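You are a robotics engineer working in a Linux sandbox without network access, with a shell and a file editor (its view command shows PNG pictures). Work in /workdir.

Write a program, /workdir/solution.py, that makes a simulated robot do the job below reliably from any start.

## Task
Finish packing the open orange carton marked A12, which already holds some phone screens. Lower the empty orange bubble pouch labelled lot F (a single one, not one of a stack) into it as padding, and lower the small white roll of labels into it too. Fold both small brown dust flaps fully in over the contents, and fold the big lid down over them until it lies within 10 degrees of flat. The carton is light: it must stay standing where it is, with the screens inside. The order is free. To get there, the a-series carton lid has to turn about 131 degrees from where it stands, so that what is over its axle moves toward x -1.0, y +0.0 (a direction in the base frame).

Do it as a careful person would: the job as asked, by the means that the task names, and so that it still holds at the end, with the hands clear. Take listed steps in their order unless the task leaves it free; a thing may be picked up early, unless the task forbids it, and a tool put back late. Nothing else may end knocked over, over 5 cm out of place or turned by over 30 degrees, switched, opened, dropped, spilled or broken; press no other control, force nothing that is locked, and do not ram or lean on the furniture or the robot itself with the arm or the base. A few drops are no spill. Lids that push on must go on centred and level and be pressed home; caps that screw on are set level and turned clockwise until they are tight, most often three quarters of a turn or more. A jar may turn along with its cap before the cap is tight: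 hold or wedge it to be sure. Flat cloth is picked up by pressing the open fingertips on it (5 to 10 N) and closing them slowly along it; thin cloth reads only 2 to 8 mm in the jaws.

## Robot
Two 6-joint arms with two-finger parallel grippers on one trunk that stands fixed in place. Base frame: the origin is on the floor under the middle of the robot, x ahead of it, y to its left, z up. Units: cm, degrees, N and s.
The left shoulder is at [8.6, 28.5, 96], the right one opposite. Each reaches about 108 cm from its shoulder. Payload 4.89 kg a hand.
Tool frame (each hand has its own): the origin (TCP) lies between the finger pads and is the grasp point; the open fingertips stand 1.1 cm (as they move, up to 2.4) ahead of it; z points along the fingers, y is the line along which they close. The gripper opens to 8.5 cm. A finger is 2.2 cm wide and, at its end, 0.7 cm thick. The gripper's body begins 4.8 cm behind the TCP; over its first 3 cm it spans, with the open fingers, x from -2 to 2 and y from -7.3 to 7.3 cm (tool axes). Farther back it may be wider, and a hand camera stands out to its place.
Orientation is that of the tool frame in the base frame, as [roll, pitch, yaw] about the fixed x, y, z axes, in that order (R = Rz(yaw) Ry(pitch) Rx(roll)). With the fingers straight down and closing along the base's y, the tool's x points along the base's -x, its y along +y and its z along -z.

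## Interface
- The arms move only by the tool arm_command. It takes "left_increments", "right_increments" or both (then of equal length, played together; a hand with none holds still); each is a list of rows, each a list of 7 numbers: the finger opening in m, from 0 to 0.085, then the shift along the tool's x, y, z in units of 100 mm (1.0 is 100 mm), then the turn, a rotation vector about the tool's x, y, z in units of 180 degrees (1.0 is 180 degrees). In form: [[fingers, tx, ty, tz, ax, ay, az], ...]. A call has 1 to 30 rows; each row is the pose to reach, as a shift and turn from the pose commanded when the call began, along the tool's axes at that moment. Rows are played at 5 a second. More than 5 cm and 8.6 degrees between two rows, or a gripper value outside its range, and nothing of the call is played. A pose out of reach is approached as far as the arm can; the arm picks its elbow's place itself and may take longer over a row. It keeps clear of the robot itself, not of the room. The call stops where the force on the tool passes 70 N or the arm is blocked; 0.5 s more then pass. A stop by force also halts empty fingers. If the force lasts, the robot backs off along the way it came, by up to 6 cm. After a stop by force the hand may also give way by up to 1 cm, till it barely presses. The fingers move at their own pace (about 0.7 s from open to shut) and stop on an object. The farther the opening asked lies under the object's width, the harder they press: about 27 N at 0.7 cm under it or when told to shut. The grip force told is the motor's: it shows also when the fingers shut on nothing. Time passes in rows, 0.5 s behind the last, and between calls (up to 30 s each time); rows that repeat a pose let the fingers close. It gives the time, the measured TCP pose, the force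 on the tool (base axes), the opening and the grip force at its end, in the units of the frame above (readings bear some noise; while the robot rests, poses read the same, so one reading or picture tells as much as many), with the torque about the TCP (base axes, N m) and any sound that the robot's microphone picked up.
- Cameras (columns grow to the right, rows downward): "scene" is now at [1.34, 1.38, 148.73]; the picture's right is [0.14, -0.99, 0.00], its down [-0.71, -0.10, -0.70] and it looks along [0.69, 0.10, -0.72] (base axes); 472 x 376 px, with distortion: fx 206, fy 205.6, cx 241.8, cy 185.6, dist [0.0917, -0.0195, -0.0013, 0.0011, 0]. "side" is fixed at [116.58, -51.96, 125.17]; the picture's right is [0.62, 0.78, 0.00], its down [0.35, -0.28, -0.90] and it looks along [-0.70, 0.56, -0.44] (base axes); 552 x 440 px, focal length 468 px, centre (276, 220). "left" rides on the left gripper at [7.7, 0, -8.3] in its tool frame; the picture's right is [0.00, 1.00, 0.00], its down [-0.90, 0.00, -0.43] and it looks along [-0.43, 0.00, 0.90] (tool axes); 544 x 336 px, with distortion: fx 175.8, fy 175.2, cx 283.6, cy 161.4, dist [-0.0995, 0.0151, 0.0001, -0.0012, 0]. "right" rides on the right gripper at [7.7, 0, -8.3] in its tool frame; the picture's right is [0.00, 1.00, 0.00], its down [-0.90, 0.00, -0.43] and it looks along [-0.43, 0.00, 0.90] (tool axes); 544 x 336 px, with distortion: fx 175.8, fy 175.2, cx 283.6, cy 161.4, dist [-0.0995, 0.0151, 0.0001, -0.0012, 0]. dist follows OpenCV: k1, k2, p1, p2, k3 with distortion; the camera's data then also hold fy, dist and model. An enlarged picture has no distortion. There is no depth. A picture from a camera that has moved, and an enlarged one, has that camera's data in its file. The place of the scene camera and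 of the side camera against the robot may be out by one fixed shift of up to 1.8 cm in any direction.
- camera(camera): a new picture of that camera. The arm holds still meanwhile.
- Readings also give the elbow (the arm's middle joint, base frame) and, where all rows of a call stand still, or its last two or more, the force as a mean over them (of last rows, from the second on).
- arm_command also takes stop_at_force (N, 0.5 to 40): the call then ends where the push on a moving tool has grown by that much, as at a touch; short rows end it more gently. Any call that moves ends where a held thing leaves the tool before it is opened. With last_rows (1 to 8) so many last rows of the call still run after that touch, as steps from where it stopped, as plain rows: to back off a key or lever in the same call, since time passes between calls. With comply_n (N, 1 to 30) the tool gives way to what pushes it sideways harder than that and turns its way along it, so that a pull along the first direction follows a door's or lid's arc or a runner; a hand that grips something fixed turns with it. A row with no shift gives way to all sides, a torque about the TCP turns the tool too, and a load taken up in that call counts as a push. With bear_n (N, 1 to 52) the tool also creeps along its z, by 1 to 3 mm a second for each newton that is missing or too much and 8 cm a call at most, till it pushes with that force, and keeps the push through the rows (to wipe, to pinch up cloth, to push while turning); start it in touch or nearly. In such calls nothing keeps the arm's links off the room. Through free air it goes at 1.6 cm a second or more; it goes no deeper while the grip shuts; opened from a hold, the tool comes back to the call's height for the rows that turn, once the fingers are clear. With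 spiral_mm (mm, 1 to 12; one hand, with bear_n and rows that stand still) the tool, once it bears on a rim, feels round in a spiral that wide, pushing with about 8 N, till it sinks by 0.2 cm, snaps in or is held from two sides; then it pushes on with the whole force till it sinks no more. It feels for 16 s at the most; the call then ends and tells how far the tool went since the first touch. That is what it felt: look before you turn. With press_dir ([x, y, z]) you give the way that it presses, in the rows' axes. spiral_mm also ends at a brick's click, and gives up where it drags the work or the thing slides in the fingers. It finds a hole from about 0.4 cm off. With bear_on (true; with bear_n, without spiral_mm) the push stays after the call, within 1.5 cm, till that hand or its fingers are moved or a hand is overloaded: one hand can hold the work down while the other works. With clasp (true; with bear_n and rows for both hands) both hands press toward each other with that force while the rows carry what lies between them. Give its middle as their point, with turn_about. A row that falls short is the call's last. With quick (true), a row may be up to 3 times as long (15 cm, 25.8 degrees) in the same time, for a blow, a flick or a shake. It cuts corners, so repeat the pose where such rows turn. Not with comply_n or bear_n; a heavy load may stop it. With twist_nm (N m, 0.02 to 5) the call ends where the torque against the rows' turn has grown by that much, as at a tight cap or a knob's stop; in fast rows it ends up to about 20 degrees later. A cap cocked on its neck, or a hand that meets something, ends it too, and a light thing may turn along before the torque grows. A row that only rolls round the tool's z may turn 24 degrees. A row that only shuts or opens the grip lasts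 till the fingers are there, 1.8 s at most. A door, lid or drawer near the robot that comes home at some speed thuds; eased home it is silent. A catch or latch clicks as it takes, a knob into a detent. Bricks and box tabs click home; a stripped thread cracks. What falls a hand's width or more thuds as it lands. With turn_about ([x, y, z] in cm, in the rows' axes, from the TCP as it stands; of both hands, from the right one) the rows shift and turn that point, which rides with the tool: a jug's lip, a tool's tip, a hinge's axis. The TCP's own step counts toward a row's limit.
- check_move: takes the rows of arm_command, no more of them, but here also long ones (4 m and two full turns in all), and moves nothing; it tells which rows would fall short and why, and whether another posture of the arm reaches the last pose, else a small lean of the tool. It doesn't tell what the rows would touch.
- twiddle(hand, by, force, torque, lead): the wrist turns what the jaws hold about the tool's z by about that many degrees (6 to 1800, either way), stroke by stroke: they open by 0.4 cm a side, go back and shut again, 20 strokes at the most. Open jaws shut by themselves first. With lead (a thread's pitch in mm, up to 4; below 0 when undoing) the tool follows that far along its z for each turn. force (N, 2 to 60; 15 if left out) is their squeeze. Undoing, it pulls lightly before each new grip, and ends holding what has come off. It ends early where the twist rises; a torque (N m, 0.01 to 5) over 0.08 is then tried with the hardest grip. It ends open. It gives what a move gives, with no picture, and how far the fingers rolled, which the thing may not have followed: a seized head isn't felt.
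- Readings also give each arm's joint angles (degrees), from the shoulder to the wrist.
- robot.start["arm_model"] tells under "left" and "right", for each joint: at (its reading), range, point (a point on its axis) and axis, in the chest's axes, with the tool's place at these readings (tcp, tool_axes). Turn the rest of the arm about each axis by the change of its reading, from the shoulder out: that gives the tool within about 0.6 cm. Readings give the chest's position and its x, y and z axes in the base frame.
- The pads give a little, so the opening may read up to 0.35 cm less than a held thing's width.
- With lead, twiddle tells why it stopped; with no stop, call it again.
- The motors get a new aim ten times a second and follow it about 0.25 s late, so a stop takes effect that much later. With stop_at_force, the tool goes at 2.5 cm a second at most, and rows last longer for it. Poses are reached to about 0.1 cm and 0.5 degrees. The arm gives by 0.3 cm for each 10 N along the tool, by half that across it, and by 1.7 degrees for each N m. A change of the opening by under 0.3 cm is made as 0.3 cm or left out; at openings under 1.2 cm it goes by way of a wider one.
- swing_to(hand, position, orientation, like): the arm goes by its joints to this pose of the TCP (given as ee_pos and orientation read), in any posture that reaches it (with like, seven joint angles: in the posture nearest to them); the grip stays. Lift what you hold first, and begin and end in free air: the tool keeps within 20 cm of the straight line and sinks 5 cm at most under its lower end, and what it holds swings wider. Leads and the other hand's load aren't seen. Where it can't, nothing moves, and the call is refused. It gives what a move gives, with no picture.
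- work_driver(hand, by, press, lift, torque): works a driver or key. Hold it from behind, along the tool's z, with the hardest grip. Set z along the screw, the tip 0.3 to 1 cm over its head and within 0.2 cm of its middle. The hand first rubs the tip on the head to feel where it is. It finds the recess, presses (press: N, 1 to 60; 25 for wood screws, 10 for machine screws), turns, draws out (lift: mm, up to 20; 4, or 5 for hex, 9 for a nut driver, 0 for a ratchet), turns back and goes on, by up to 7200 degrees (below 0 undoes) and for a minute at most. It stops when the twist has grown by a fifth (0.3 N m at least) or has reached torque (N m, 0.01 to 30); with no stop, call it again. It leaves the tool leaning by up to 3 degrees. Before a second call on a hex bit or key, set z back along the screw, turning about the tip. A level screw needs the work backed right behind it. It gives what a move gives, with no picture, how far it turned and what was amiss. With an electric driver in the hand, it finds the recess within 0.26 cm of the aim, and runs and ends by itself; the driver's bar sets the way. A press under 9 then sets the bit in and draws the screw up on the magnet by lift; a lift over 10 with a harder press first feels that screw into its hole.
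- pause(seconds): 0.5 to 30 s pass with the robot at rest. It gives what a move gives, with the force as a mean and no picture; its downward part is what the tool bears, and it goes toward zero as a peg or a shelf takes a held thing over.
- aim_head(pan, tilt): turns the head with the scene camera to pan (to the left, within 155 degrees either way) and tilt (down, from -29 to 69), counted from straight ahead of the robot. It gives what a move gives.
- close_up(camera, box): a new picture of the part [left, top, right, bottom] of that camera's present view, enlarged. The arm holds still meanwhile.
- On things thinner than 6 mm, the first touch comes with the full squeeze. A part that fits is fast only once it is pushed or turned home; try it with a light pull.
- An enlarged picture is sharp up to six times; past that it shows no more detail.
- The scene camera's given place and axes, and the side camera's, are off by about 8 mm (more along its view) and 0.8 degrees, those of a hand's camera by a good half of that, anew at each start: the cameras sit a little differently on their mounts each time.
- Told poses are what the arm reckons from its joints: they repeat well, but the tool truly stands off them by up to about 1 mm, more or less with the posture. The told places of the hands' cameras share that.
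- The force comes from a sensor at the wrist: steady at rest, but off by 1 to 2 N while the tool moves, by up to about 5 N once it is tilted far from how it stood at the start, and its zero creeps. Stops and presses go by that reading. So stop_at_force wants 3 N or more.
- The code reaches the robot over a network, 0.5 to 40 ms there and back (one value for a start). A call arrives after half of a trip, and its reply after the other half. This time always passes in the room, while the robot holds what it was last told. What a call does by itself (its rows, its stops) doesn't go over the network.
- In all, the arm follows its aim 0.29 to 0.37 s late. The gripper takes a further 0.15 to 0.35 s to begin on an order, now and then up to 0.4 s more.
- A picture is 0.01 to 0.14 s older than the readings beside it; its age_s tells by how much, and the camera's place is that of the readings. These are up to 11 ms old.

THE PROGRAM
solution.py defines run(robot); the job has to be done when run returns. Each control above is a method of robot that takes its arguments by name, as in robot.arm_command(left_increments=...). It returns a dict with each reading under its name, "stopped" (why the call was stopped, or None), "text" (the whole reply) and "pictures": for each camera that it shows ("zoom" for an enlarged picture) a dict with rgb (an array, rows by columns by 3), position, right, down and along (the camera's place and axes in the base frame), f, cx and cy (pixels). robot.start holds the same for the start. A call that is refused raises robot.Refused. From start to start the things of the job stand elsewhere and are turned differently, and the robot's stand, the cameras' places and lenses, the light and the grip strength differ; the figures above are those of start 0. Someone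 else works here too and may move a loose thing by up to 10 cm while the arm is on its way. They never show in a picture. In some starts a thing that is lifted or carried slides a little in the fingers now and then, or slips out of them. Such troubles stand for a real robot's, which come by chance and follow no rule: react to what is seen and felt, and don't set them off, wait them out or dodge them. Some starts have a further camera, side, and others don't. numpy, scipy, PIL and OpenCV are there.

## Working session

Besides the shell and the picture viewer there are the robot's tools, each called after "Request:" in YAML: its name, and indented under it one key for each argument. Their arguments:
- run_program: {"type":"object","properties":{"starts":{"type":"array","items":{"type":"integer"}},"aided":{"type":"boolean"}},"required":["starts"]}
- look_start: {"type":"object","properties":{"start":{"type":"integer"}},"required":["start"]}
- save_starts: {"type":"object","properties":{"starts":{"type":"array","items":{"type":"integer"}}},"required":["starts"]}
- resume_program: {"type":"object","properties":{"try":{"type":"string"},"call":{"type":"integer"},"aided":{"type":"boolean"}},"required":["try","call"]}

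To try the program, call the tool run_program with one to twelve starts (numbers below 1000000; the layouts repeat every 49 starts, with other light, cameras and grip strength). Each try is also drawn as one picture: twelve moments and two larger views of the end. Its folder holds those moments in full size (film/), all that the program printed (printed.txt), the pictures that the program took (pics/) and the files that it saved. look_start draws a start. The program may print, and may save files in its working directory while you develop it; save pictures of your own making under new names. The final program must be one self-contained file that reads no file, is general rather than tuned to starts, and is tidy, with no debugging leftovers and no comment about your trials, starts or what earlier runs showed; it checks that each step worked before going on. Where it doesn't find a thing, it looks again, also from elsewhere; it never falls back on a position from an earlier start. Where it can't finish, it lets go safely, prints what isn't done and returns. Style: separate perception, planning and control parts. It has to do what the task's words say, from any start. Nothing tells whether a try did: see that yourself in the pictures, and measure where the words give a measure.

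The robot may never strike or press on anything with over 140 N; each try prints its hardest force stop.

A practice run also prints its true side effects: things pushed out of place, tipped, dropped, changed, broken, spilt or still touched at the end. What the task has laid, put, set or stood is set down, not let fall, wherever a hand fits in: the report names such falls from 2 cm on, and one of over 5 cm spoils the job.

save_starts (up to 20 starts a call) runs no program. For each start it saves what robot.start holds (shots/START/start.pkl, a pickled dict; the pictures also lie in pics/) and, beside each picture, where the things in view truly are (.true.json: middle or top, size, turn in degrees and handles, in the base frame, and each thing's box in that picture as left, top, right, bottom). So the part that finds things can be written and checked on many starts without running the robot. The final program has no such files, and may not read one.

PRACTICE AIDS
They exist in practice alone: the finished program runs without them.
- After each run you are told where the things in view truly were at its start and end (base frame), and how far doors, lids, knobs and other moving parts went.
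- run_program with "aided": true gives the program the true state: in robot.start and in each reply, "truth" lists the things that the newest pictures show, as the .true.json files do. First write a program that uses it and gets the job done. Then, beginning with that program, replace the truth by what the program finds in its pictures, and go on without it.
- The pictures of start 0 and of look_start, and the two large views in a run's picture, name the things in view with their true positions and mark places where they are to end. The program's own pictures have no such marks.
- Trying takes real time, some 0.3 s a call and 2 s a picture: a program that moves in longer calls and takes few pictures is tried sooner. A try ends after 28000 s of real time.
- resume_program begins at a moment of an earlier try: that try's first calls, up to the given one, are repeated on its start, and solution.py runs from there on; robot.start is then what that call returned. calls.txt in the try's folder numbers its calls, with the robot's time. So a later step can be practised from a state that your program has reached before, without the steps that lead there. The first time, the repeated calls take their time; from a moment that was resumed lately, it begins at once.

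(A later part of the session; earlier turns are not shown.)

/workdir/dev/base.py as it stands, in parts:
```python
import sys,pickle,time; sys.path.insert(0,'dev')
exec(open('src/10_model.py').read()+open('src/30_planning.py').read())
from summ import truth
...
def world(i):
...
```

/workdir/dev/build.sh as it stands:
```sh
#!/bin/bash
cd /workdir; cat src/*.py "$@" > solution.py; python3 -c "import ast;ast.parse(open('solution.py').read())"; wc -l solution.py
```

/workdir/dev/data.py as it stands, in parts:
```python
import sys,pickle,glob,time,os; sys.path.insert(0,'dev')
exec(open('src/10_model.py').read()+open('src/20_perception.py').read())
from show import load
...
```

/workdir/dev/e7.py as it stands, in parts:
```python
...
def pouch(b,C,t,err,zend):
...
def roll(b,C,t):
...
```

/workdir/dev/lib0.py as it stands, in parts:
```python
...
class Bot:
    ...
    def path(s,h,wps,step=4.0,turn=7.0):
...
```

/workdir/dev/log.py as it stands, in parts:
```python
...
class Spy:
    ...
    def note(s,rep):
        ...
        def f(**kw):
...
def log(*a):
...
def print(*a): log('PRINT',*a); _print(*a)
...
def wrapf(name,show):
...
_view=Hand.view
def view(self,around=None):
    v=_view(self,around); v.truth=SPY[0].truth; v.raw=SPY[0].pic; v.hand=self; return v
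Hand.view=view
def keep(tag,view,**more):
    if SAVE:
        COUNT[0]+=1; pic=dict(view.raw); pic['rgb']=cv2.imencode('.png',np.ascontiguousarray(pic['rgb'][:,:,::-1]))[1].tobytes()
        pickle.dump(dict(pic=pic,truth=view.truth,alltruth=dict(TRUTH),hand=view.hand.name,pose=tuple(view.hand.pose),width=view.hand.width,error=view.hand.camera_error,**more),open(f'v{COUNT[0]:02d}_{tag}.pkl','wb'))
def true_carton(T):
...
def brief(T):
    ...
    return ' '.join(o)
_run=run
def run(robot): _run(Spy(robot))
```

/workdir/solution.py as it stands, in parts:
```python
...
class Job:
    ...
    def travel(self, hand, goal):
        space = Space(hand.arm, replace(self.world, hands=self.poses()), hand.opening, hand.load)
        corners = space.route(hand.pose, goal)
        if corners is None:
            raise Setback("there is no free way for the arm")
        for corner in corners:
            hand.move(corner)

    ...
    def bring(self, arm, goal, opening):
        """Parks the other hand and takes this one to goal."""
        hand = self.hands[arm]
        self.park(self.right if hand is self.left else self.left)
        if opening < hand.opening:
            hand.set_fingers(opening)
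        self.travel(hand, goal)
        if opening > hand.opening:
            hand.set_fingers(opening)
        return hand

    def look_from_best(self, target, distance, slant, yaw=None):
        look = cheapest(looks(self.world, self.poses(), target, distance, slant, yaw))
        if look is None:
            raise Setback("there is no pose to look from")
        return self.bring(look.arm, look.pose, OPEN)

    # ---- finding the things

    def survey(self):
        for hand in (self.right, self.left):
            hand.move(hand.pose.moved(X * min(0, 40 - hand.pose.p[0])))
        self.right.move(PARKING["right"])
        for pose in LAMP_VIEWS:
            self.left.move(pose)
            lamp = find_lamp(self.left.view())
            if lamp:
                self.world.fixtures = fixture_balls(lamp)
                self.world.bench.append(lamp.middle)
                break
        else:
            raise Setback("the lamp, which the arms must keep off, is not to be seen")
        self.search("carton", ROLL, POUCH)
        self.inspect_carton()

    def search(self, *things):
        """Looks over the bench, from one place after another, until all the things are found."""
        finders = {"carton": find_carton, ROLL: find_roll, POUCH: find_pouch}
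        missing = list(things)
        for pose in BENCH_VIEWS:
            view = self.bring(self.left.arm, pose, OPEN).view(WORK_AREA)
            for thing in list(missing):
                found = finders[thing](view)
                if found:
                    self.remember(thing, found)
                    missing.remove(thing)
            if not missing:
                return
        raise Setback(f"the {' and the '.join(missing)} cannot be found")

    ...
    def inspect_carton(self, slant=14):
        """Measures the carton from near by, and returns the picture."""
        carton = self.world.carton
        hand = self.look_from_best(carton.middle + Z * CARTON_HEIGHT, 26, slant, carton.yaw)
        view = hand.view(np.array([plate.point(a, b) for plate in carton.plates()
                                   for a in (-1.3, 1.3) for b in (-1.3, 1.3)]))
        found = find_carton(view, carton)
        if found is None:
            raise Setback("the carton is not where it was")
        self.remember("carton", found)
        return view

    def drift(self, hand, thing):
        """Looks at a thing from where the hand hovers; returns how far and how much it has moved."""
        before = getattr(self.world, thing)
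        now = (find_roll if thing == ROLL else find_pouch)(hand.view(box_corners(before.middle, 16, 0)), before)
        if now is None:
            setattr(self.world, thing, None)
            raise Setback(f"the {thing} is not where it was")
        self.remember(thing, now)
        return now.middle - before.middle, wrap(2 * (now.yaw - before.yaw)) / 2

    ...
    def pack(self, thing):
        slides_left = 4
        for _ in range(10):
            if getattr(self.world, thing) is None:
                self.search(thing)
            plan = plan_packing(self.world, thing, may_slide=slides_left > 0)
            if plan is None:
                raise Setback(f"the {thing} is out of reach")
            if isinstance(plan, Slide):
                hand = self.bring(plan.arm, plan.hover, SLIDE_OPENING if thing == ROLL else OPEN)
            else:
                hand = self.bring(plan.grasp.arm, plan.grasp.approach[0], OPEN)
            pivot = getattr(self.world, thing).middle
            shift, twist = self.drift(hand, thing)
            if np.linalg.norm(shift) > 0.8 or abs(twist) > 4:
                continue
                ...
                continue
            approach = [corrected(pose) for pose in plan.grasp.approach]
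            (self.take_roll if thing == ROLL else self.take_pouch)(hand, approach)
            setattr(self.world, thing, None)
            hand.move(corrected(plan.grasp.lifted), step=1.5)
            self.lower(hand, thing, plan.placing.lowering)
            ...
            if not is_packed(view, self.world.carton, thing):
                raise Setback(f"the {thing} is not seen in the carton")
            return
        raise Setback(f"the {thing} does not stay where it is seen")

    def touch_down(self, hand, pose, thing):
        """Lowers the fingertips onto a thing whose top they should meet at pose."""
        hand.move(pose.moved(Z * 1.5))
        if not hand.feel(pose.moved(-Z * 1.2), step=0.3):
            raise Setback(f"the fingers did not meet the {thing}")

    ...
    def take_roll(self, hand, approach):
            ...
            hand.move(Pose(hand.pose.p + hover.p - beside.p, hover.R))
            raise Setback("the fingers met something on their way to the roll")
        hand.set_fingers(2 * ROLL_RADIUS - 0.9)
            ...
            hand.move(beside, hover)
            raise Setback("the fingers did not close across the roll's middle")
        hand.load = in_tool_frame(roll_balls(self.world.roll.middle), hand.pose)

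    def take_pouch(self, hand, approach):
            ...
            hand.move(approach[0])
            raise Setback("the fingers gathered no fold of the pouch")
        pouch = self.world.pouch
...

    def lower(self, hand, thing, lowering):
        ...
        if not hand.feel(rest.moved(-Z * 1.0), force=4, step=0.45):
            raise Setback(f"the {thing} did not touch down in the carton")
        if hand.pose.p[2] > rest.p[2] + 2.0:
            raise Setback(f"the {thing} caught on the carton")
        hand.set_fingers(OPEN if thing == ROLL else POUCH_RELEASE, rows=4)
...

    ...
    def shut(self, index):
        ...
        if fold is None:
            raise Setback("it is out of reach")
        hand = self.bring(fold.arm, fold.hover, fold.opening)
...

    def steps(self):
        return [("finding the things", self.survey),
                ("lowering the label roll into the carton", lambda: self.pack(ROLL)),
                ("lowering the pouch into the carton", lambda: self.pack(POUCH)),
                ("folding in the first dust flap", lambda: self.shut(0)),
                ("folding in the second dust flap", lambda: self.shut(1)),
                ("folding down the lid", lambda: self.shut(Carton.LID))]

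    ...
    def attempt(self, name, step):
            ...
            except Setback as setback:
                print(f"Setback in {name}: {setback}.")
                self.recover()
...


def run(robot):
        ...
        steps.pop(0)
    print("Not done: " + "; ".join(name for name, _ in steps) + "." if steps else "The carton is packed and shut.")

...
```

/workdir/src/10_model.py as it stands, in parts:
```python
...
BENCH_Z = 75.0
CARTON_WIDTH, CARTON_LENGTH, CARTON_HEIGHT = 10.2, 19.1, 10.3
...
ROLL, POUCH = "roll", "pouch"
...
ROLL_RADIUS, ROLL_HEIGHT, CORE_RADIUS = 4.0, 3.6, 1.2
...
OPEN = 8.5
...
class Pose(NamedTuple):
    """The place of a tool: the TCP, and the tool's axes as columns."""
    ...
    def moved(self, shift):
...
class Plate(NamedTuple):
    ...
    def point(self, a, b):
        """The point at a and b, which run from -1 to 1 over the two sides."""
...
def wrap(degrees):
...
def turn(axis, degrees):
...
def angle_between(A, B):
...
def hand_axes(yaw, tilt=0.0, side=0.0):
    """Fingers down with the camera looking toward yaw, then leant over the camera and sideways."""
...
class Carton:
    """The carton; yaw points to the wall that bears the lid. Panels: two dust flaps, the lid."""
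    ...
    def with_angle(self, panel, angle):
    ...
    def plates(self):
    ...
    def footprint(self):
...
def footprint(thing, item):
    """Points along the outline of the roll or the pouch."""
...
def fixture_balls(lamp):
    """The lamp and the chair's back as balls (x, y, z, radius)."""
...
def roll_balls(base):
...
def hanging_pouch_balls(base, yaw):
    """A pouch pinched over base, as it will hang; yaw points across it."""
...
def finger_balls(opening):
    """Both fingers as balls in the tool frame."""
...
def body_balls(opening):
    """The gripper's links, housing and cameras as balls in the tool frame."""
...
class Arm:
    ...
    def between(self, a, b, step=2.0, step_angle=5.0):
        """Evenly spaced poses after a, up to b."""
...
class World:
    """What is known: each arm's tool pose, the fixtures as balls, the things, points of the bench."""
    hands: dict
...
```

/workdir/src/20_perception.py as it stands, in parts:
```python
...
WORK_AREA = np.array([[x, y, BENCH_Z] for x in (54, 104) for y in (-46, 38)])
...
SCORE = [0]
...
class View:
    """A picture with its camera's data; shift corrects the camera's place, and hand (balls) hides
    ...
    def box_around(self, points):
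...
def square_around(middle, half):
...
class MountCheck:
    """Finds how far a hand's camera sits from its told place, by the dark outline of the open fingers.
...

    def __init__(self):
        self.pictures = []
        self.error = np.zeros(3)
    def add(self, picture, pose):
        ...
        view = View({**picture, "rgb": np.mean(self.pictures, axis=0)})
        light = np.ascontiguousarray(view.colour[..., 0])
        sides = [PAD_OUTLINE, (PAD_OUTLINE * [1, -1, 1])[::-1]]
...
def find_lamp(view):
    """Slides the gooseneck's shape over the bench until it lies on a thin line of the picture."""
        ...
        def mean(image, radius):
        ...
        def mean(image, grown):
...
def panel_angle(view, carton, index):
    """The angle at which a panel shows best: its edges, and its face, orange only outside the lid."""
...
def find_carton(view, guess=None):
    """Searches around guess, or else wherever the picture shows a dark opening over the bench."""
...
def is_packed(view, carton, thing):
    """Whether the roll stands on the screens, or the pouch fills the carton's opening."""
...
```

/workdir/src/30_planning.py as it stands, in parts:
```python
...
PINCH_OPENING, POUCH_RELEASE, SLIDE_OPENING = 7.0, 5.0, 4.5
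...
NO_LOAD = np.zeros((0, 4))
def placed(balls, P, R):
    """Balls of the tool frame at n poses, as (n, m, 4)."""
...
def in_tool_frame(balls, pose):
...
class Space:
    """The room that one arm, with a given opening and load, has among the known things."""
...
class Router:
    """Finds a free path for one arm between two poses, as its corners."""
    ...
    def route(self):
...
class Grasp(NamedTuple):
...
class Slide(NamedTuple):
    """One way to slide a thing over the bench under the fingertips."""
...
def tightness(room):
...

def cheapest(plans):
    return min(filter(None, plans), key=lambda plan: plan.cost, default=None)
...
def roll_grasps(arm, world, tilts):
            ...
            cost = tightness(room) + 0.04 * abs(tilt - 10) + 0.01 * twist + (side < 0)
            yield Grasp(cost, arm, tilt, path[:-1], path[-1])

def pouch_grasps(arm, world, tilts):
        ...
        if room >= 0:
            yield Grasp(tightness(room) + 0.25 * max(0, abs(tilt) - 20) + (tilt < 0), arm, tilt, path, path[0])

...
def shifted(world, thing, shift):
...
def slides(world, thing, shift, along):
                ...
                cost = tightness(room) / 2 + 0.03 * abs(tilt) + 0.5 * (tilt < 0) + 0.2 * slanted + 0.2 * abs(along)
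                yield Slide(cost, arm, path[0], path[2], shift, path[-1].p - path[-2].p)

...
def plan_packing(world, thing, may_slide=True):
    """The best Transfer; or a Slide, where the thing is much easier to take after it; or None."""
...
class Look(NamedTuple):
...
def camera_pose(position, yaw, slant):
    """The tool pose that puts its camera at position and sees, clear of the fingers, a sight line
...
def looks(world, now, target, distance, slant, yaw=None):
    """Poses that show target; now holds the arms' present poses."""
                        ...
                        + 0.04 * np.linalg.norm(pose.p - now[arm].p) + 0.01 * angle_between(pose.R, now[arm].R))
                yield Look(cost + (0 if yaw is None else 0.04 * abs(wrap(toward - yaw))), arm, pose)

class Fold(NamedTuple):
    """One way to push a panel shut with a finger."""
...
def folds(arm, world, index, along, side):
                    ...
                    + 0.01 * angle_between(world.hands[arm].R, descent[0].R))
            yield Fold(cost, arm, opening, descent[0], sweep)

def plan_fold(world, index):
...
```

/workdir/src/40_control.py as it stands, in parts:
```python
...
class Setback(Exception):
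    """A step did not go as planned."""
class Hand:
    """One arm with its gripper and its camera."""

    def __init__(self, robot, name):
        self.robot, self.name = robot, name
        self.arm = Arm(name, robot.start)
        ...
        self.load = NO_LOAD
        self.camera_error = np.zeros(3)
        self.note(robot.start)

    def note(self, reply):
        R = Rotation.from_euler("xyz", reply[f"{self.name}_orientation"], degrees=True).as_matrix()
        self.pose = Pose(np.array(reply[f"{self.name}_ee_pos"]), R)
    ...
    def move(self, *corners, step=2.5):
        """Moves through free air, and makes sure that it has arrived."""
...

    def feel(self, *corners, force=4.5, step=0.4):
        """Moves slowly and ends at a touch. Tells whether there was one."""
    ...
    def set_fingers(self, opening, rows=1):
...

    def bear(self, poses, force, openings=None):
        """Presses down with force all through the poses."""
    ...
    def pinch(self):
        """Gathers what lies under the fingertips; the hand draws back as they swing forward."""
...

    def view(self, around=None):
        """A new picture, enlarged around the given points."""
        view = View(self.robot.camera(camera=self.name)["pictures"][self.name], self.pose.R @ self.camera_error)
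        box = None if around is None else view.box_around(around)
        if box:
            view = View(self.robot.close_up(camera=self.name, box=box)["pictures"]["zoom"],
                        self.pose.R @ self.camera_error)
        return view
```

```bash
cd /workdir; python3 - <<'EOF'
p='src/20_perception.py'; s=open(p).read()
a=s.index("    def __init__(self):\n        self.pictures"); b=s.index("        light = np.asc")
s=s[:a]+'''    def __init__(self, picture, pose):
        self.first, self.pose, self.images = picture, pose, []
        self.add(picture)

    def add(self, picture):
        self.images.append(np.float32(picture["rgb"]))
        view, pose = View({**self.first, "rgb": np.mean(self.images, axis=0)}), self.pose
'''+s[b:]
open(p,'w').write(s)

p='src/10_model.py'; s=open(p).read()
s=s.replace('''    """What is known: each arm's tool pose, the fixtures as balls, the things, points of the bench."""''',
'''    """What is known: each arm's tool pose, the fixtures as balls, the things, points of the bench,
    and the tool poses in which something went wrong."""''')
s=s.rstrip('\n')+'''
    mishaps: list = field(default_factory=list)
'''
open(p,'w').write(s)

p='src/30_planning.py'; s=open(p).read()
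s=s.replace('''def cheapest(plans):''','''def distrust(world, pose):
    """A cost for holding the hand as it was held when something went wrong near by."""
    return sum(2.0 for mishap in world.mishaps
               if np.linalg.norm(mishap.p - pose.p) < 20 and angle_between(mishap.R, pose.R) < 15)


def cheapest(plans):''')
s=s.replace("yield Grasp(cost, arm, tilt, path[:-1], path[-1])","yield Grasp(cost + distrust(world, path[0]), arm, tilt, path[:-1], path[-1])")
s=s.replace("""            yield Grasp(tightness(room) + 0.25 * max(0, abs(tilt) - 20) + (tilt < 0), arm, tilt, path, path[0])""",
"""            cost = tightness(room) + 0.25 * max(0, abs(tilt) - 20) + (tilt < 0)
            yield Grasp(cost + distrust(world, path[0]), arm, tilt, path, path[0])""")
s=s.replace("yield Slide(cost, arm,","yield Slide(cost + distrust(world, path[0]), arm,")
s=s.replace("yield Fold(cost, arm,","yield Fold(cost + distrust(world, descent[0]), arm,")
s=s.replace("""                yield Look(cost + (0 if yaw is None else 0.04 * abs(wrap(toward - yaw))), arm, pose)""",
"""                cost += 0 if yaw is None else 0.04 * abs(wrap(toward - yaw))
                yield Look(cost + distrust(world, pose), arm, pose)""")
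open(p,'w').write(s)

p='src/40_control.py'; s=open(p).read()
s=s.replace('''    """One arm with its gripper and its camera."""''','''    """One arm with its gripper and its camera.

    trail holds the last pose in free air or, under load, all of them since the thing was lifted.
    """''')
s=s.replace("""        self.camera_error = np.zeros(3)
        self.note(robot.start)
""","""        self.note(robot.start)
        self.trail = [self.pose]
        self.mount = MountCheck(robot.start["pictures"][name], self.pose)
""")
s=s.replace('''    def feel(self''','''    def move_clear(self, pose, step=2.5):
        """Moves to a pose in free air that it can come back to."""
        self.move(pose, step=step)
        self.trail = (self.trail if len(self.load) else []) + [pose]

    def feel(self''')
s=s.replace('''    def bear(self''','''    def grips(self):
        """Whether something keeps the fingers from the opening asked."""
        self.set_fingers(self.opening)
        return self.width > self.opening + 0.3

    def lift(self, load, pose):
        """Raises what the fingers have shut on; load gives its balls in the base frame."""
        self.load, self.trail = in_tool_frame(load, self.pose), [pose]
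        self.move(pose, step=1.5)

    def release(self, opening):
        self.set_fingers(opening, rows=4)
        self.load = NO_LOAD

    def bear(self''')
a=s.index("    def view(self")
s=s[:a]+'''    def view(self, around=None):
        """A new picture, enlarged around the given points."""
        picture = self.robot.camera(camera=self.name)["pictures"][self.name]
        if self.width > OPEN - 0.1:
            self.mount.add(picture)
        shift = self.pose.R @ self.mount.error
        balls = placed(np.vstack([finger_balls(self.width), body_balls(self.width)]),
                       self.pose.p[None], self.pose.R[None])[0]
        box = None if around is None else View(picture, shift).box_around(around)
        if box:
            picture = self.robot.close_up(camera=self.name, box=box)["pictures"]["zoom"]
        return View(picture, shift, balls)
'''
open(p,'w').write(s)
EOF
cat > src/50_job.py <<'EOF'


# ======================================================================================
# The job
# ======================================================================================

ATTEMPTS = 6
SHUT_ANGLE = 9.0
PARKING = {"left": Pose(np.array([35.0, 55.0, 110.0]), hand_axes(0)),
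           "right": Pose(np.array([33.0, -57.0, 110.0]), hand_axes(0))}
LAMP_VIEWS = [camera_pose(np.array(at), yaw, 72) for at, yaw in (([35, -3, 110], -47), ([38, 12, 112], -55))]
FRONT_VIEWS = [camera_pose(np.array(at), yaw, 38) for at, yaw in (
    ([45, -2, 119], -5), ([40, -16, 112], -15), ([50, 22, 116], -25))]
BENCH_SPOTS = np.array([[x, y, BENCH_Z] for x, y in ((86, -15), (68, -20), (68, 15), (90, 18))])
FINDERS = {ROLL: find_roll, POUCH: find_pouch}


class Job:
    def __init__(self, robot):
        self.left, self.right = hands = [Hand(robot, name) for name in ("left", "right")]
        self.hands = {hand.arm: hand for hand in hands}
        self.world = World({hand.arm: PARKING[hand.name] for hand in hands})
        self.active = self.left
        self.lifted = set()
        self.source = None      # of what is held: the poses from its grasp back into free air

    # ---- getting about

    def poses(self):
        return {arm: hand.pose for arm, hand in self.hands.items()}

    def travel(self, hand, goal):
        self.active = hand
        space = Space(hand.arm, replace(self.world, hands=self.poses()), hand.opening, hand.load)
        corners = Router(space, hand.pose, goal).route()
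        if corners is None and not len(hand.load):
            out, back = (Router(space, *ends).route() for ends in (
                (hand.pose, PARKING[hand.name]), (PARKING[hand.name], goal)))
            corners = out and back and out + back
        if corners is None:
            self.world.mishaps.append(goal)
            raise Setback("there is no free way for the arm")
        for corner in corners:
            hand.move_clear(corner)

    def park(self, hand):
        if np.linalg.norm(hand.pose.p - PARKING[hand.name].p) > 2:
            self.travel(hand, PARKING[hand.name])

    def bring(self, arm, goal, opening):
        """Parks the other hand and takes this one to goal."""
        hand = self.hands[arm]
        self.park(self.right if hand is self.left else self.left)
        if opening < hand.opening:
            hand.set_fingers(opening)
        self.travel(hand, goal)
        if opening > hand.opening:
            hand.set_fingers(opening)
        return hand

    def look_from_best(self, target, distance, slant, yaw=None):
        look = cheapest(looks(self.world, self.poses(), target, distance, slant, yaw))
        if look is None:
            raise Setback("there is no pose to look from")
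        return self.bring(look.arm, look.pose, OPEN)

    # ---- finding the things

    def survey(self):
        if not len(self.world.fixtures):
            self.locate_fixtures()
        self.world.carton = None
        self.search(ROLL, POUCH)
        self.inspect_carton()

    def locate_fixtures(self):
        for hand in (self.right, self.left):
            hand.move_clear(hand.pose.moved(X * min(0, 40 - hand.pose.p[0])))
        self.right.move_clear(PARKING["right"])
        for pose in LAMP_VIEWS:
            self.left.move_clear(pose)
            lamp = find_lamp(self.left.view())
            if lamp:
                self.world.fixtures = fixture_balls(lamp)
                self.world.bench.append(lamp.middle)
                return
        raise Setback("the lamp, which the arms must keep off, is not to be seen")

    def bench_views(self):
        """Pictures from the front until the carton is found, then from over it and around it."""
        for pose in FRONT_VIEWS:
            view = self.bring(self.left.arm, pose, OPEN).view(WORK_AREA)
            carton = self.world.carton or find_carton(view)
            if carton:
                break
        else:
            raise Setback("the carton cannot be found")
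        self.remember("carton", carton)
        yield view
        for spot in [carton.middle, *BENCH_SPOTS]:
            look = cheapest(looks(self.world, self.poses(), spot, 36, 14))
            if look:
                yield self.bring(look.arm, look.pose, OPEN).view(WORK_AREA)

    def search(self, *things):
        missing = list(things)
        for view in self.bench_views():
            for thing in list(missing):
                found = FINDERS[thing](view, WORK_AREA, self.world.carton.plates())
                if found:
                    self.remember(thing, found)
                    missing.remove(thing)
            if not missing:
                return
        raise Setback(f"the {' and the '.join(missing)} cannot be found")

    def remember(self, thing, found):
        setattr(self.world, thing, found)
        self.world.bench += list(found.footprint() if thing == "carton" else footprint(thing, found))

    def inspect_carton(self, slant=14):
        """Measures the carton from near by, and returns the picture."""
        carton = self.world.carton
        hand = self.look_from_best(carton.middle + Z * CARTON_HEIGHT, 26, slant, carton.yaw)
        view = hand.view(np.array([plate.point(a, b) for plate in carton.plates()
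                                   for a in (-1.3, 1.3) for b in (-1.3, 1.3)]))
        found = find_carton(view, carton)
        if found is None:
            raise Setback("the carton is not seen where it was")
        self.remember("carton", found)
        return view

    def drift(self, hand, thing):
        """Looks at a thing from where the hand hovers; returns how far and how much it has moved."""
        before = getattr(self.world, thing)
        view = hand.view(square_around(before.middle, 16))
        now = FINDERS[thing](view, square_around(before.middle, 12), self.world.carton.plates())
        if now is None:
            setattr(self.world, thing, None)
            raise Setback(f"the {thing} is not where it was")
        self.remember(thing, now)
        return now.middle - before.middle, wrap(2 * (now.yaw - before.yaw)) / 2

    # ---- packing

    def pack(self, thing):
        if thing in self.lifted and is_packed(self.inspect_carton(), self.world.carton, thing):
            return
        hand, transfer = self.approach(thing)
        load = (self.grip_roll if thing == ROLL else self.grip_pouch)(hand, transfer.grasp.approach)
        self.source = [hand.pose, *transfer.grasp.approach[-2::-1]]
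        self.lifted.add(thing)
        setattr(self.world, thing, None)
        hand.lift(load, transfer.grasp.lifted)
        self.lower(hand, thing, transfer.placing.lowering)
        if not is_packed(self.inspect_carton(), self.world.carton, thing):
            raise Setback(f"the {thing} is not seen in the carton")

    def approach(self, thing):
        """Brings a hand over the thing, after sliding it to a better place if need be."""
        slides_left = 4
        for _ in range(10):
            if getattr(self.world, thing) is None:
                self.search(thing)
            plan = plan_packing(self.world, thing, may_slide=slides_left > 0)
            if plan is None:
                setattr(self.world, thing, None)
                raise Setback(f"the {thing} is out of reach")
            if isinstance(plan, Slide):
                hand = self.bring(plan.arm, plan.hover, SLIDE_OPENING if thing == ROLL else OPEN)
            else:
                hand = self.bring(plan.grasp.arm, plan.grasp.approach[0], OPEN)
            pivot = getattr(self.world, thing).middle
            shift, twist = self.drift(hand, thing)
            if np.linalg.norm(shift) > 0.8 or abs(twist) > 4:
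                continue

            def corrected(pose):
                return Pose(pivot + shift + turn(Z, twist) @ (pose.p - pivot), turn(Z, twist) @ pose.R)

            if isinstance(plan, Transfer):
                return hand, plan._replace(grasp=plan.grasp._replace(
                    approach=list(map(corrected, plan.grasp.approach)), lifted=corrected(plan.grasp.lifted)))
            self.slide(hand, thing, plan._replace(touch=corrected(plan.touch)))
            slides_left -= 1
        raise Setback(f"the {thing} does not stay where it is seen")

    def touch_down(self, hand, pose, thing):
        """Lowers the fingertips onto a thing whose top they should meet at pose."""
        hand.move(pose.moved(Z * 3))
        if not hand.feel(pose.moved(-Z * 1.2), step=0.3):
            raise Setback(f"the fingers did not meet the {thing}")

    def slide(self, hand, thing, plan):
        hand.set_fingers(SLIDE_OPENING)
        self.touch_down(hand, plan.touch, thing)
        hand.bear(hand.arm.between(hand.pose, hand.pose.moved(plan.shift), step=0.75), 4)
        self.world = shifted(self.world, thing, plan.shift)
        hand.move_clear(hand.pose.moved(plan.lift))

    def grip_roll(self, hand, approach):
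        _, halfway, beside, grasp = approach
        hand.move(halfway)
        if hand.feel(beside, force=5) or hand.feel(grasp, force=5):
            raise Setback("the fingers met something on their way to the roll")
        hand.set_fingers(2 * ROLL_RADIUS - 0.9)
        if hand.width < 2 * ROLL_RADIUS - 0.5:
            hand.set_fingers(OPEN)
            hand.move(beside)
            raise Setback("the fingers did not close across the roll's middle")
        return roll_balls(self.world.roll.middle)

    def grip_pouch(self, hand, approach):
        hand.set_fingers(PINCH_OPENING)
        self.touch_down(hand, approach[-1], POUCH)
        hand.pinch()
        if hand.width < 0.5:
            hand.set_fingers(POUCH_RELEASE)
            raise Setback("the fingers gathered no fold of the pouch")
        return hanging_pouch_balls(self.world.pouch.middle, self.world.pouch.yaw + 90)

    def lower(self, hand, thing, lowering):
        above, rest = lowering[0], lowering[-1]
        self.travel(hand, above)
        if not hand.feel(rest.moved(-Z * 1.0), force=4, step=0.45):
            raise Setback(f"the {thing} did not touch down in the carton")
        if hand.pose.p[2] > rest.p[2] + 2.0:
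            raise Setback(f"the {thing} caught on the carton")
        self.let_go(hand)
        hand.move_clear(above, step=1.2)

    def let_go(self, hand):
        hand.release(OPEN if hand.width > ROLL_RADIUS else POUCH_RELEASE)

    def put_back(self, hand):
        """Carries what is held back the way it came, and sets it down where it lay."""
        while len(hand.trail) > 1:
            hand.move(hand.trail[-1], step=1.5)
            hand.trail.pop()
        grasp, *way_out = self.source
        hand.move(hand.trail[0], grasp.moved(Z * 1.5), step=1.5)
        hand.feel(grasp.moved(-Z * 1.0), force=4, step=0.3)
        self.let_go(hand)
        hand.move(*way_out, step=1.5)
        hand.trail = way_out[-1:]

    # ---- shutting

    def shut(self, index):
        fold = plan_fold(self.world, index)
        if fold is None:
            self.inspect_carton()
            raise Setback("it is out of reach")
        hand = self.bring(fold.arm, fold.hover, fold.opening)
        if hand.feel(*fold.sweep, force=7, step=0.5):
            raise Setback("the finger met resistance")
        hand.feel(hand.pose.moved(-Z * (2.8 if index == Carton.LID else 1.6)), force=4, step=0.2)
        hand.move_clear(hand.pose.moved(Z * 6))
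        before = self.world.carton.angles[index]
        self.world.carton = self.world.carton.with_angle(index, 0)
        view = self.inspect_carton(slant=35)
        angle = panel_angle(view, self.world.carton, index)
        if angle is None or angle > SHUT_ANGLE:
            self.world.carton = self.world.carton.with_angle(index, before if angle is None else angle)
            raise Setback("it is not seen lying flat")

    # ---- the whole

    def steps(self):
        return [("finding the things", self.survey),
                ("lowering the label roll into the carton", lambda: self.pack(ROLL)),
                ("lowering the pouch into the carton", lambda: self.pack(POUCH)),
                ("folding in the first dust flap", lambda: self.shut(0)),
                ("folding in the second dust flap", lambda: self.shut(1)),
                ("folding down the lid", lambda: self.shut(Carton.LID))]

    def recover(self):
        """Sets down what is still held, and takes the hand back into free air."""
        hand = self.active
        if len(hand.load) and hand.grips():
            self.put_back(hand)
        hand.load = NO_LOAD
        if np.linalg.norm(hand.pose.p - hand.trail[-1].p) > 1:
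            hand.move_clear(hand.trail[-1], step=1.5)

    def withdraw(self):
        self.park(self.active)

    def attempt(self, name, step):
        for _ in range(ATTEMPTS):
            try:
                self.recover()
                step()
                return True
            except Setback as setback:
                print(f"Setback in {name}: {setback}.")
                self.world.mishaps.append(self.active.pose)
        return False


def run(robot):
    job = Job(robot)
    steps = job.steps()
    while steps and job.attempt(*steps[0]):
        steps.pop(0)
    job.attempt("taking the hands clear", job.withdraw)
    print("Not done: " + "; ".join(name for name, _ in steps) + "." if steps else "The carton is packed and shut.")
EOF
python3 - <<'EOF'
p='/workdir/dev/log.py'; s=open(p).read()
s=s.replace("error=view.hand.camera_error","error=view.hand.mount.error")
s=s.replace("v.hand=self; return v","v.hand=self; v.kept=False; return v")
s=s.replace("    if SAVE:\n        COUNT","    if SAVE and not view.kept:\n        view.kept=True; COUNT")
s=s.replace("_run=run","""def sc(): return np.round(np.array(SCORE[0],float),2)
def tr(f,v):
    try: return f(v.truth)
    except KeyError: return None
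def err(r,t): return '' if r is None or t is None else f"ERR {(r.middle-t.middle)[:2]} {wrap(2*(r.yaw-t.yaw))/2:.1f}"
def it(r): return r and f"{r.middle[:2]} {r.yaw:.1f}"
wrapf('find_lamp',lambda r,v: (keep('lamp',v),log('lamp',it(r),sc(),'mount',v.hand.mount.error)))
wrapf('find_carton',lambda r,v,g=None: (keep('carton' if g else 'bench',v),log('carton',v.hand.name,it(r),r and np.round(r.angles),sc(),err(r,tr(true_carton,v)),brief(v.truth) if v.truth else '')))
wrapf('find_roll',lambda r,v,a,p=(): (keep('roll',v,area=a),log('roll',v.hand.name,it(r),sc(),err(r,tr(true_roll,v)))))
wrapf('find_pouch',lambda r,v,a,p=(): (keep('pouch',v,area=a),log('pouch',v.hand.name,it(r),sc(),err(r,tr(true_pouch,v)))))
wrapf('panel_angle',lambda r,v,c,i: log('angle',i,r,sc()))
wrapf('is_packed',lambda r,v,c,t: log('packed',t,r,sc()))
FINDERS={ROLL:find_roll,POUCH:find_pouch}
_run=run""")
open(p,'w').write(s)
EOF
dev/build.sh dev/log.py
```

```text
1626 solution.py
```

Request:
run_program:
  starts: [0,44,35,4]
  aided: true

```text
start 0: the program ran to its end; ended at 221 s after 90 calls; force stops 0; side effects: none; picture: runs/018_start0/film.png
truly, at the start (base frame, cm): lot f pouch middle [83.9, -20.5, 75.4]; tuck-top a-series carton middle [68.9, 12.8, 80.1], turned 0.0 degrees; small label roll middle [66.9, -27.1, 76.8], turned 10.0 degrees; near dust flap of the a-series carton middle [68.7, 1.5, 86.7], turned to 142.1 degrees (shut 0.0, open 150.0); far dust flap of the a-series carton middle [68.9, 24.1, 86.7], turned to 142.1 degrees (shut 0.0, open 150.0); a-series carton lid middle [77.6, 12.7, 88.9], turned to 135.4 degrees (shut 0.0, open 175.0); lamp switch middle [76.1, -32.4, 129.3], turned to 12.0 degrees (shut -12.0, open 12.0); lamp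 head middle [80.1, -32.5, 128.8], turned to -72.0 degrees (shut 0.0, open -72.0); a-series carton tuck flap middle [80.5, 12.7, 93.3], turned to 18.0 degrees (shut 4.0, open 90.0); protective film middle [69.0, 13.1, 76.4], its own corners [[65.4, 4.9, 76.4], [72.3, 4.9, 76.5], [72.4, 20.6, 76.5], [65.5, 20.7, 76.4]], 100% lying open; lot f phone screen middle [68.9, 12.8, 76.3], turned -1.0 degrees
truly, at the end (base frame, cm): lot f pouch middle [69.2, 13.1, 81.1]; tuck-top a-series carton middle [68.9, 12.8, 80.1], turned -1.0 degrees; small label roll middle [68.9, 12.9, 78.2], turned 49.0 degrees; near dust flap of the a-series carton middle [68.8, 5.5, 85.2], turned to -5.0 degrees (shut 0.0, open 150.0); far dust flap of the a-series carton middle [68.9, 20.1, 85.2], turned to -5.0 degrees (shut 0.0, open 150.0); a-series carton lid middle [69.1, 12.8, 85.9], turned to 4.1 degrees (shut 0.0, open 175.0)
truly, parts that move: near dust flap of the a-series carton turns from 0 (shut) to 150 (open) degrees: 142.1 at the start, -5 to 142.1 on the way, -5 at the end; far dust flap of the a-series carton turns from 0 (shut) to 150 (open) degrees: 142.1 at the start, -5 to 142.2 on the way, -5 at the end; a-series carton lid turns from 0 (shut) to 175 (open) degrees: 135.4 at the start, 2.4 to 136.1 on the way, 4.1 at the end; lamp switch turns from -12 (shut) to 12 (open) degrees: 12 at the start, 12 to 12 on the way, 12 at the end; lamp head turns from 0 (shut) to -72 (open) degrees: -72 at the start, -72 to -72 on the way, -72 at the end; a-series carton tuck flap turns from 4 (shut) to 90 (open) degrees: 18 at the start, 17.9 to 33.5 on the way, 23 at the end; chair seat turns from 0 (shut) to 90 (open) degrees: 0 at the start, 0 to 0 on the way, 0 at the end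; tester switch turns from -12 (shut) to 12 (open) degrees: -12 at the start, -12 to -12 on the way, -12 at the end
The carton is packed and shut.

start 44: the program ran to its end; ended at 393 s after 134 calls; force stops 0; side effects: none; picture: runs/018_start44/film.png
truly, at the start (base frame, cm): lot f pouch middle [88.9, -20.5, 75.4]; tuck-top a-series carton middle [76.0, -6.2, 80.1], turned -180.0 degrees; small label roll middle [74.6, -22.9, 76.8], turned 46.0 degrees; near dust flap of the a-series carton middle [76.1, 5.1, 86.7], turned to 142.1 degrees (shut 0.0, open 150.0); far dust flap of the a-series carton middle [76.2, -17.5, 86.7], turned to 142.1 degrees (shut 0.0, open 150.0); a-series carton lid middle [67.3, -6.3, 88.9], turned to 135.4 degrees (shut 0.0, open 175.0); lamp switch middle [81.1, -32.5, 129.3], turned to 12.0 degrees (shut -12.0, open 12.0); lamp head middle [85.1, -32.5, 128.8], turned to -72.0 degrees (shut 0.0, open -72.0); a-series carton tuck flap middle [64.4, -6.3, 93.3], turned to 18.0 degrees (shut 4.0, open 90.0)
truly, at the end (base frame, cm): lot f pouch middle [75.8, -6.1, 81.2]; tuck-top a-series carton middle [76.0, -6.2, 80.1], turned -180.0 degrees; small label roll middle [75.9, -6.6, 78.2], turned -160.0 degrees; near dust flap of the a-series carton middle [76.1, 1.2, 85.2], turned to -5.0 degrees (shut 0.0, open 150.0); far dust flap of the a-series carton middle [76.1, -13.5, 85.2], turned to -5.0 degrees (shut 0.0, open 150.0); a-series carton lid middle [75.8, -6.2, 85.9], turned to 4.1 degrees (shut 0.0, open 175.0)
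truly, parts that move: near dust flap of the a-series carton turns from 0 (shut) to 150 (open) degrees: 142.1 at the start, -5 to 142.2 on the way, -5 at the end; far dust flap of the a-series carton turns from 0 (shut) to 150 (open) degrees: 142.1 at the start, -5 to 142.3 on the way, -5 at the end; a-series carton lid turns from 0 (shut) to 175 (open) degrees: 135.4 at the start, 2.2 to 136.2 on the way, 4.1 at the end; lamp switch turns from -12 (shut) to 12 (open) degrees: 12 at the start, 12 to 12 on the way, 12 at the end; lamp head turns from 0 (shut) to -72 (open) degrees: -72 at the start, -72 to -72 on the way, -72 at the end; a-series carton tuck flap turns from 4 (shut) to 90 (open) degrees: 18 at the start, 17.9 to 35.1 on the way, 23 at the end; chair seat turns from 0 (shut) to 90 (open) degrees: 0 at the start, 0 to 0 on the way, 0 at the end; lighter button slides from 0 (shut) to 4 (open) mm: -0 at the start, -0 to -0 on the way, -0 at the end
The carton is packed and shut.

start 35: the program ran to its end; ended at 43 s after 27 calls; force stops 0; side effects: none; picture: runs/018_start35/film.png
truly, at the start (base frame, cm): lot f pouch middle [88.9, -25.5, 75.4]; tuck-top a-series carton middle [82.8, -10.2, 80.1], turned 90.0 degrees; small label roll middle [70.2, -31.7, 76.8], turned 6.0 degrees; near dust flap of the a-series carton middle [94.1, -10.4, 86.7], turned to 142.1 degrees (shut 0.0, open 150.0); far dust flap of the a-series carton middle [71.5, -10.2, 86.7], turned to 142.1 degrees (shut 0.0, open 150.0); a-series carton lid middle [82.9, -1.5, 88.9], turned to 135.4 degrees (shut 0.0, open 175.0); lamp switch middle [81.1, -37.5, 129.3], turned to 12.0 degrees (shut -12.0, open 12.0); lamp head middle [85.1, -37.5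, 128.8], turned to -72.0 degrees (shut 0.0, open -72.0); a-series carton tuck flap middle [82.9, 1.4, 93.3], turned to 18.0 degrees (shut 4.0, open 90.0)
truly, at the end (base frame, cm): lot f pouch middle [88.9, -25.5, 75.4]; tuck-top a-series carton middle [82.8, -10.2, 80.1], turned 90.0 degrees; small label roll middle [70.2, -31.7, 76.8], turned 6.0 degrees; near dust flap of the a-series carton middle [94.1, -10.4, 86.7], turned to 142.1 degrees (shut 0.0, open 150.0); far dust flap of the a-series carton middle [71.5, -10.2, 86.7], turned to 142.1 degrees (shut 0.0, open 150.0); a-series carton lid middle [82.9, -1.5, 88.9], turned to 135.4 degrees (shut 0.0, open 175.0)
truly, parts that move: near dust flap of the a-series carton turns from 0 (shut) to 150 (open) degrees: 142.1 at the start, 142.1 to 142.1 on the way, 142.1 at the end; far dust flap of the a-series carton turns from 0 (shut) to 150 (open) degrees: 142.1 at the start, 142.1 to 142.1 on the way, 142.1 at the end; a-series carton lid turns from 0 (shut) to 175 (open) degrees: 135.4 at the start, 135.4 to 135.4 on the way, 135.4 at the end; lamp switch turns from -12 (shut) to 12 (open) degrees: 12 at the start, 12 to 12 on the way, 12 at the end; lamp head turns from 0 (shut) to -72 (open) degrees: -72 at the start, -72 to -72 on the way, -72 at the end; a-series carton tuck flap turns from 4 (shut) to 90 (open) degrees: 18 at the start, 18 to 18 on the way, 18 at the end
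Setback in lowering the label roll into the carton: the roll is out of reach.
Setback in lowering the label roll into the carton: the roll is out of reach.
Setback in lowering the label roll into the carton: the roll is out of reach.
Setback in lowering the label roll into the carton: the roll is out of reach.
Setback in lowering the label roll into the carton: the roll is out of reach.
Setback in lowering the label roll into the carton: the roll is out of reach.
Not done: lowering the label roll into the carton; lowering the pouch into the carton; folding in the first dust flap; folding in the second dust flap; folding down the lid.

start 4: the program ran to its end; ended at 257 s after 102 calls; force stops 0; side effects: none; picture: runs/018_start4/film.png
truly, at the start (base frame, cm): lot f pouch middle [88.9, -25.5, 75.4]; tuck-top a-series carton middle [80.0, 5.0, 80.1], turned 0.0 degrees; small label roll middle [68.4, 1.1, 76.8], turned 172.0 degrees; near dust flap of the a-series carton middle [79.9, -6.3, 86.7], turned to 142.1 degrees (shut 0.0, open 150.0); far dust flap of the a-series carton middle [79.9, 16.3, 86.7], turned to 142.1 degrees (shut 0.0, open 150.0); a-series carton lid middle [88.7, 5.0, 88.9], turned to 135.4 degrees (shut 0.0, open 175.0); lamp switch middle [81.1, -37.4, 129.3], turned to 12.0 degrees (shut -12.0, open 12.0); lamp head middle [85.1, -37.5, 128.8], turned to -72.0 degrees (shut 0.0, open -72.0)
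truly, at the end (base frame, cm): lot f pouch middle [80.2, 5.4, 81.2]; tuck-top a-series carton middle [80.0, 5.0, 80.1], turned 0.0 degrees; small label roll middle [80.1, 5.0, 78.2], turned 135.0 degrees; near dust flap of the a-series carton middle [79.9, -2.4, 85.2], turned to -5.0 degrees (shut 0.0, open 150.0); far dust flap of the a-series carton middle [79.9, 12.3, 85.2], turned to -5.0 degrees (shut 0.0, open 150.0); a-series carton lid middle [80.2, 5.0, 85.9], turned to 4.1 degrees (shut 0.0, open 175.0)
truly, parts that move: near dust flap of the a-series carton turns from 0 (shut) to 150 (open) degrees: 142.1 at the start, -5 to 142.2 on the way, -5 at the end; far dust flap of the a-series carton turns from 0 (shut) to 150 (open) degrees: 142.1 at the start, -5 to 142.3 on the way, -5 at the end; a-series carton lid turns from 0 (shut) to 175 (open) degrees: 135.4 at the start, 2.3 to 136.3 on the way, 4.1 at the end; lamp switch turns from -12 (shut) to 12 (open) degrees: 12 at the start, 12 to 12 on the way, 12 at the end; lamp head turns from 0 (shut) to -72 (open) degrees: -72 at the start, -72 to -72 on the way, -72 at the end; a-series carton tuck flap turns from 4 (shut) to 90 (open) degrees: 18 at the start, 17.9 to 33.7 on the way, 22.9 at the end; chair seat turns from 0 (shut) to 90 (open) degrees: 0 at the start, 0 to 0 on the way, 0 at the end; tester switch turns from -12 (shut) to 12 (open) degrees: -12 at the start, -12 to -12 on the way, -12 at the end
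The carton is packed and shut.
```

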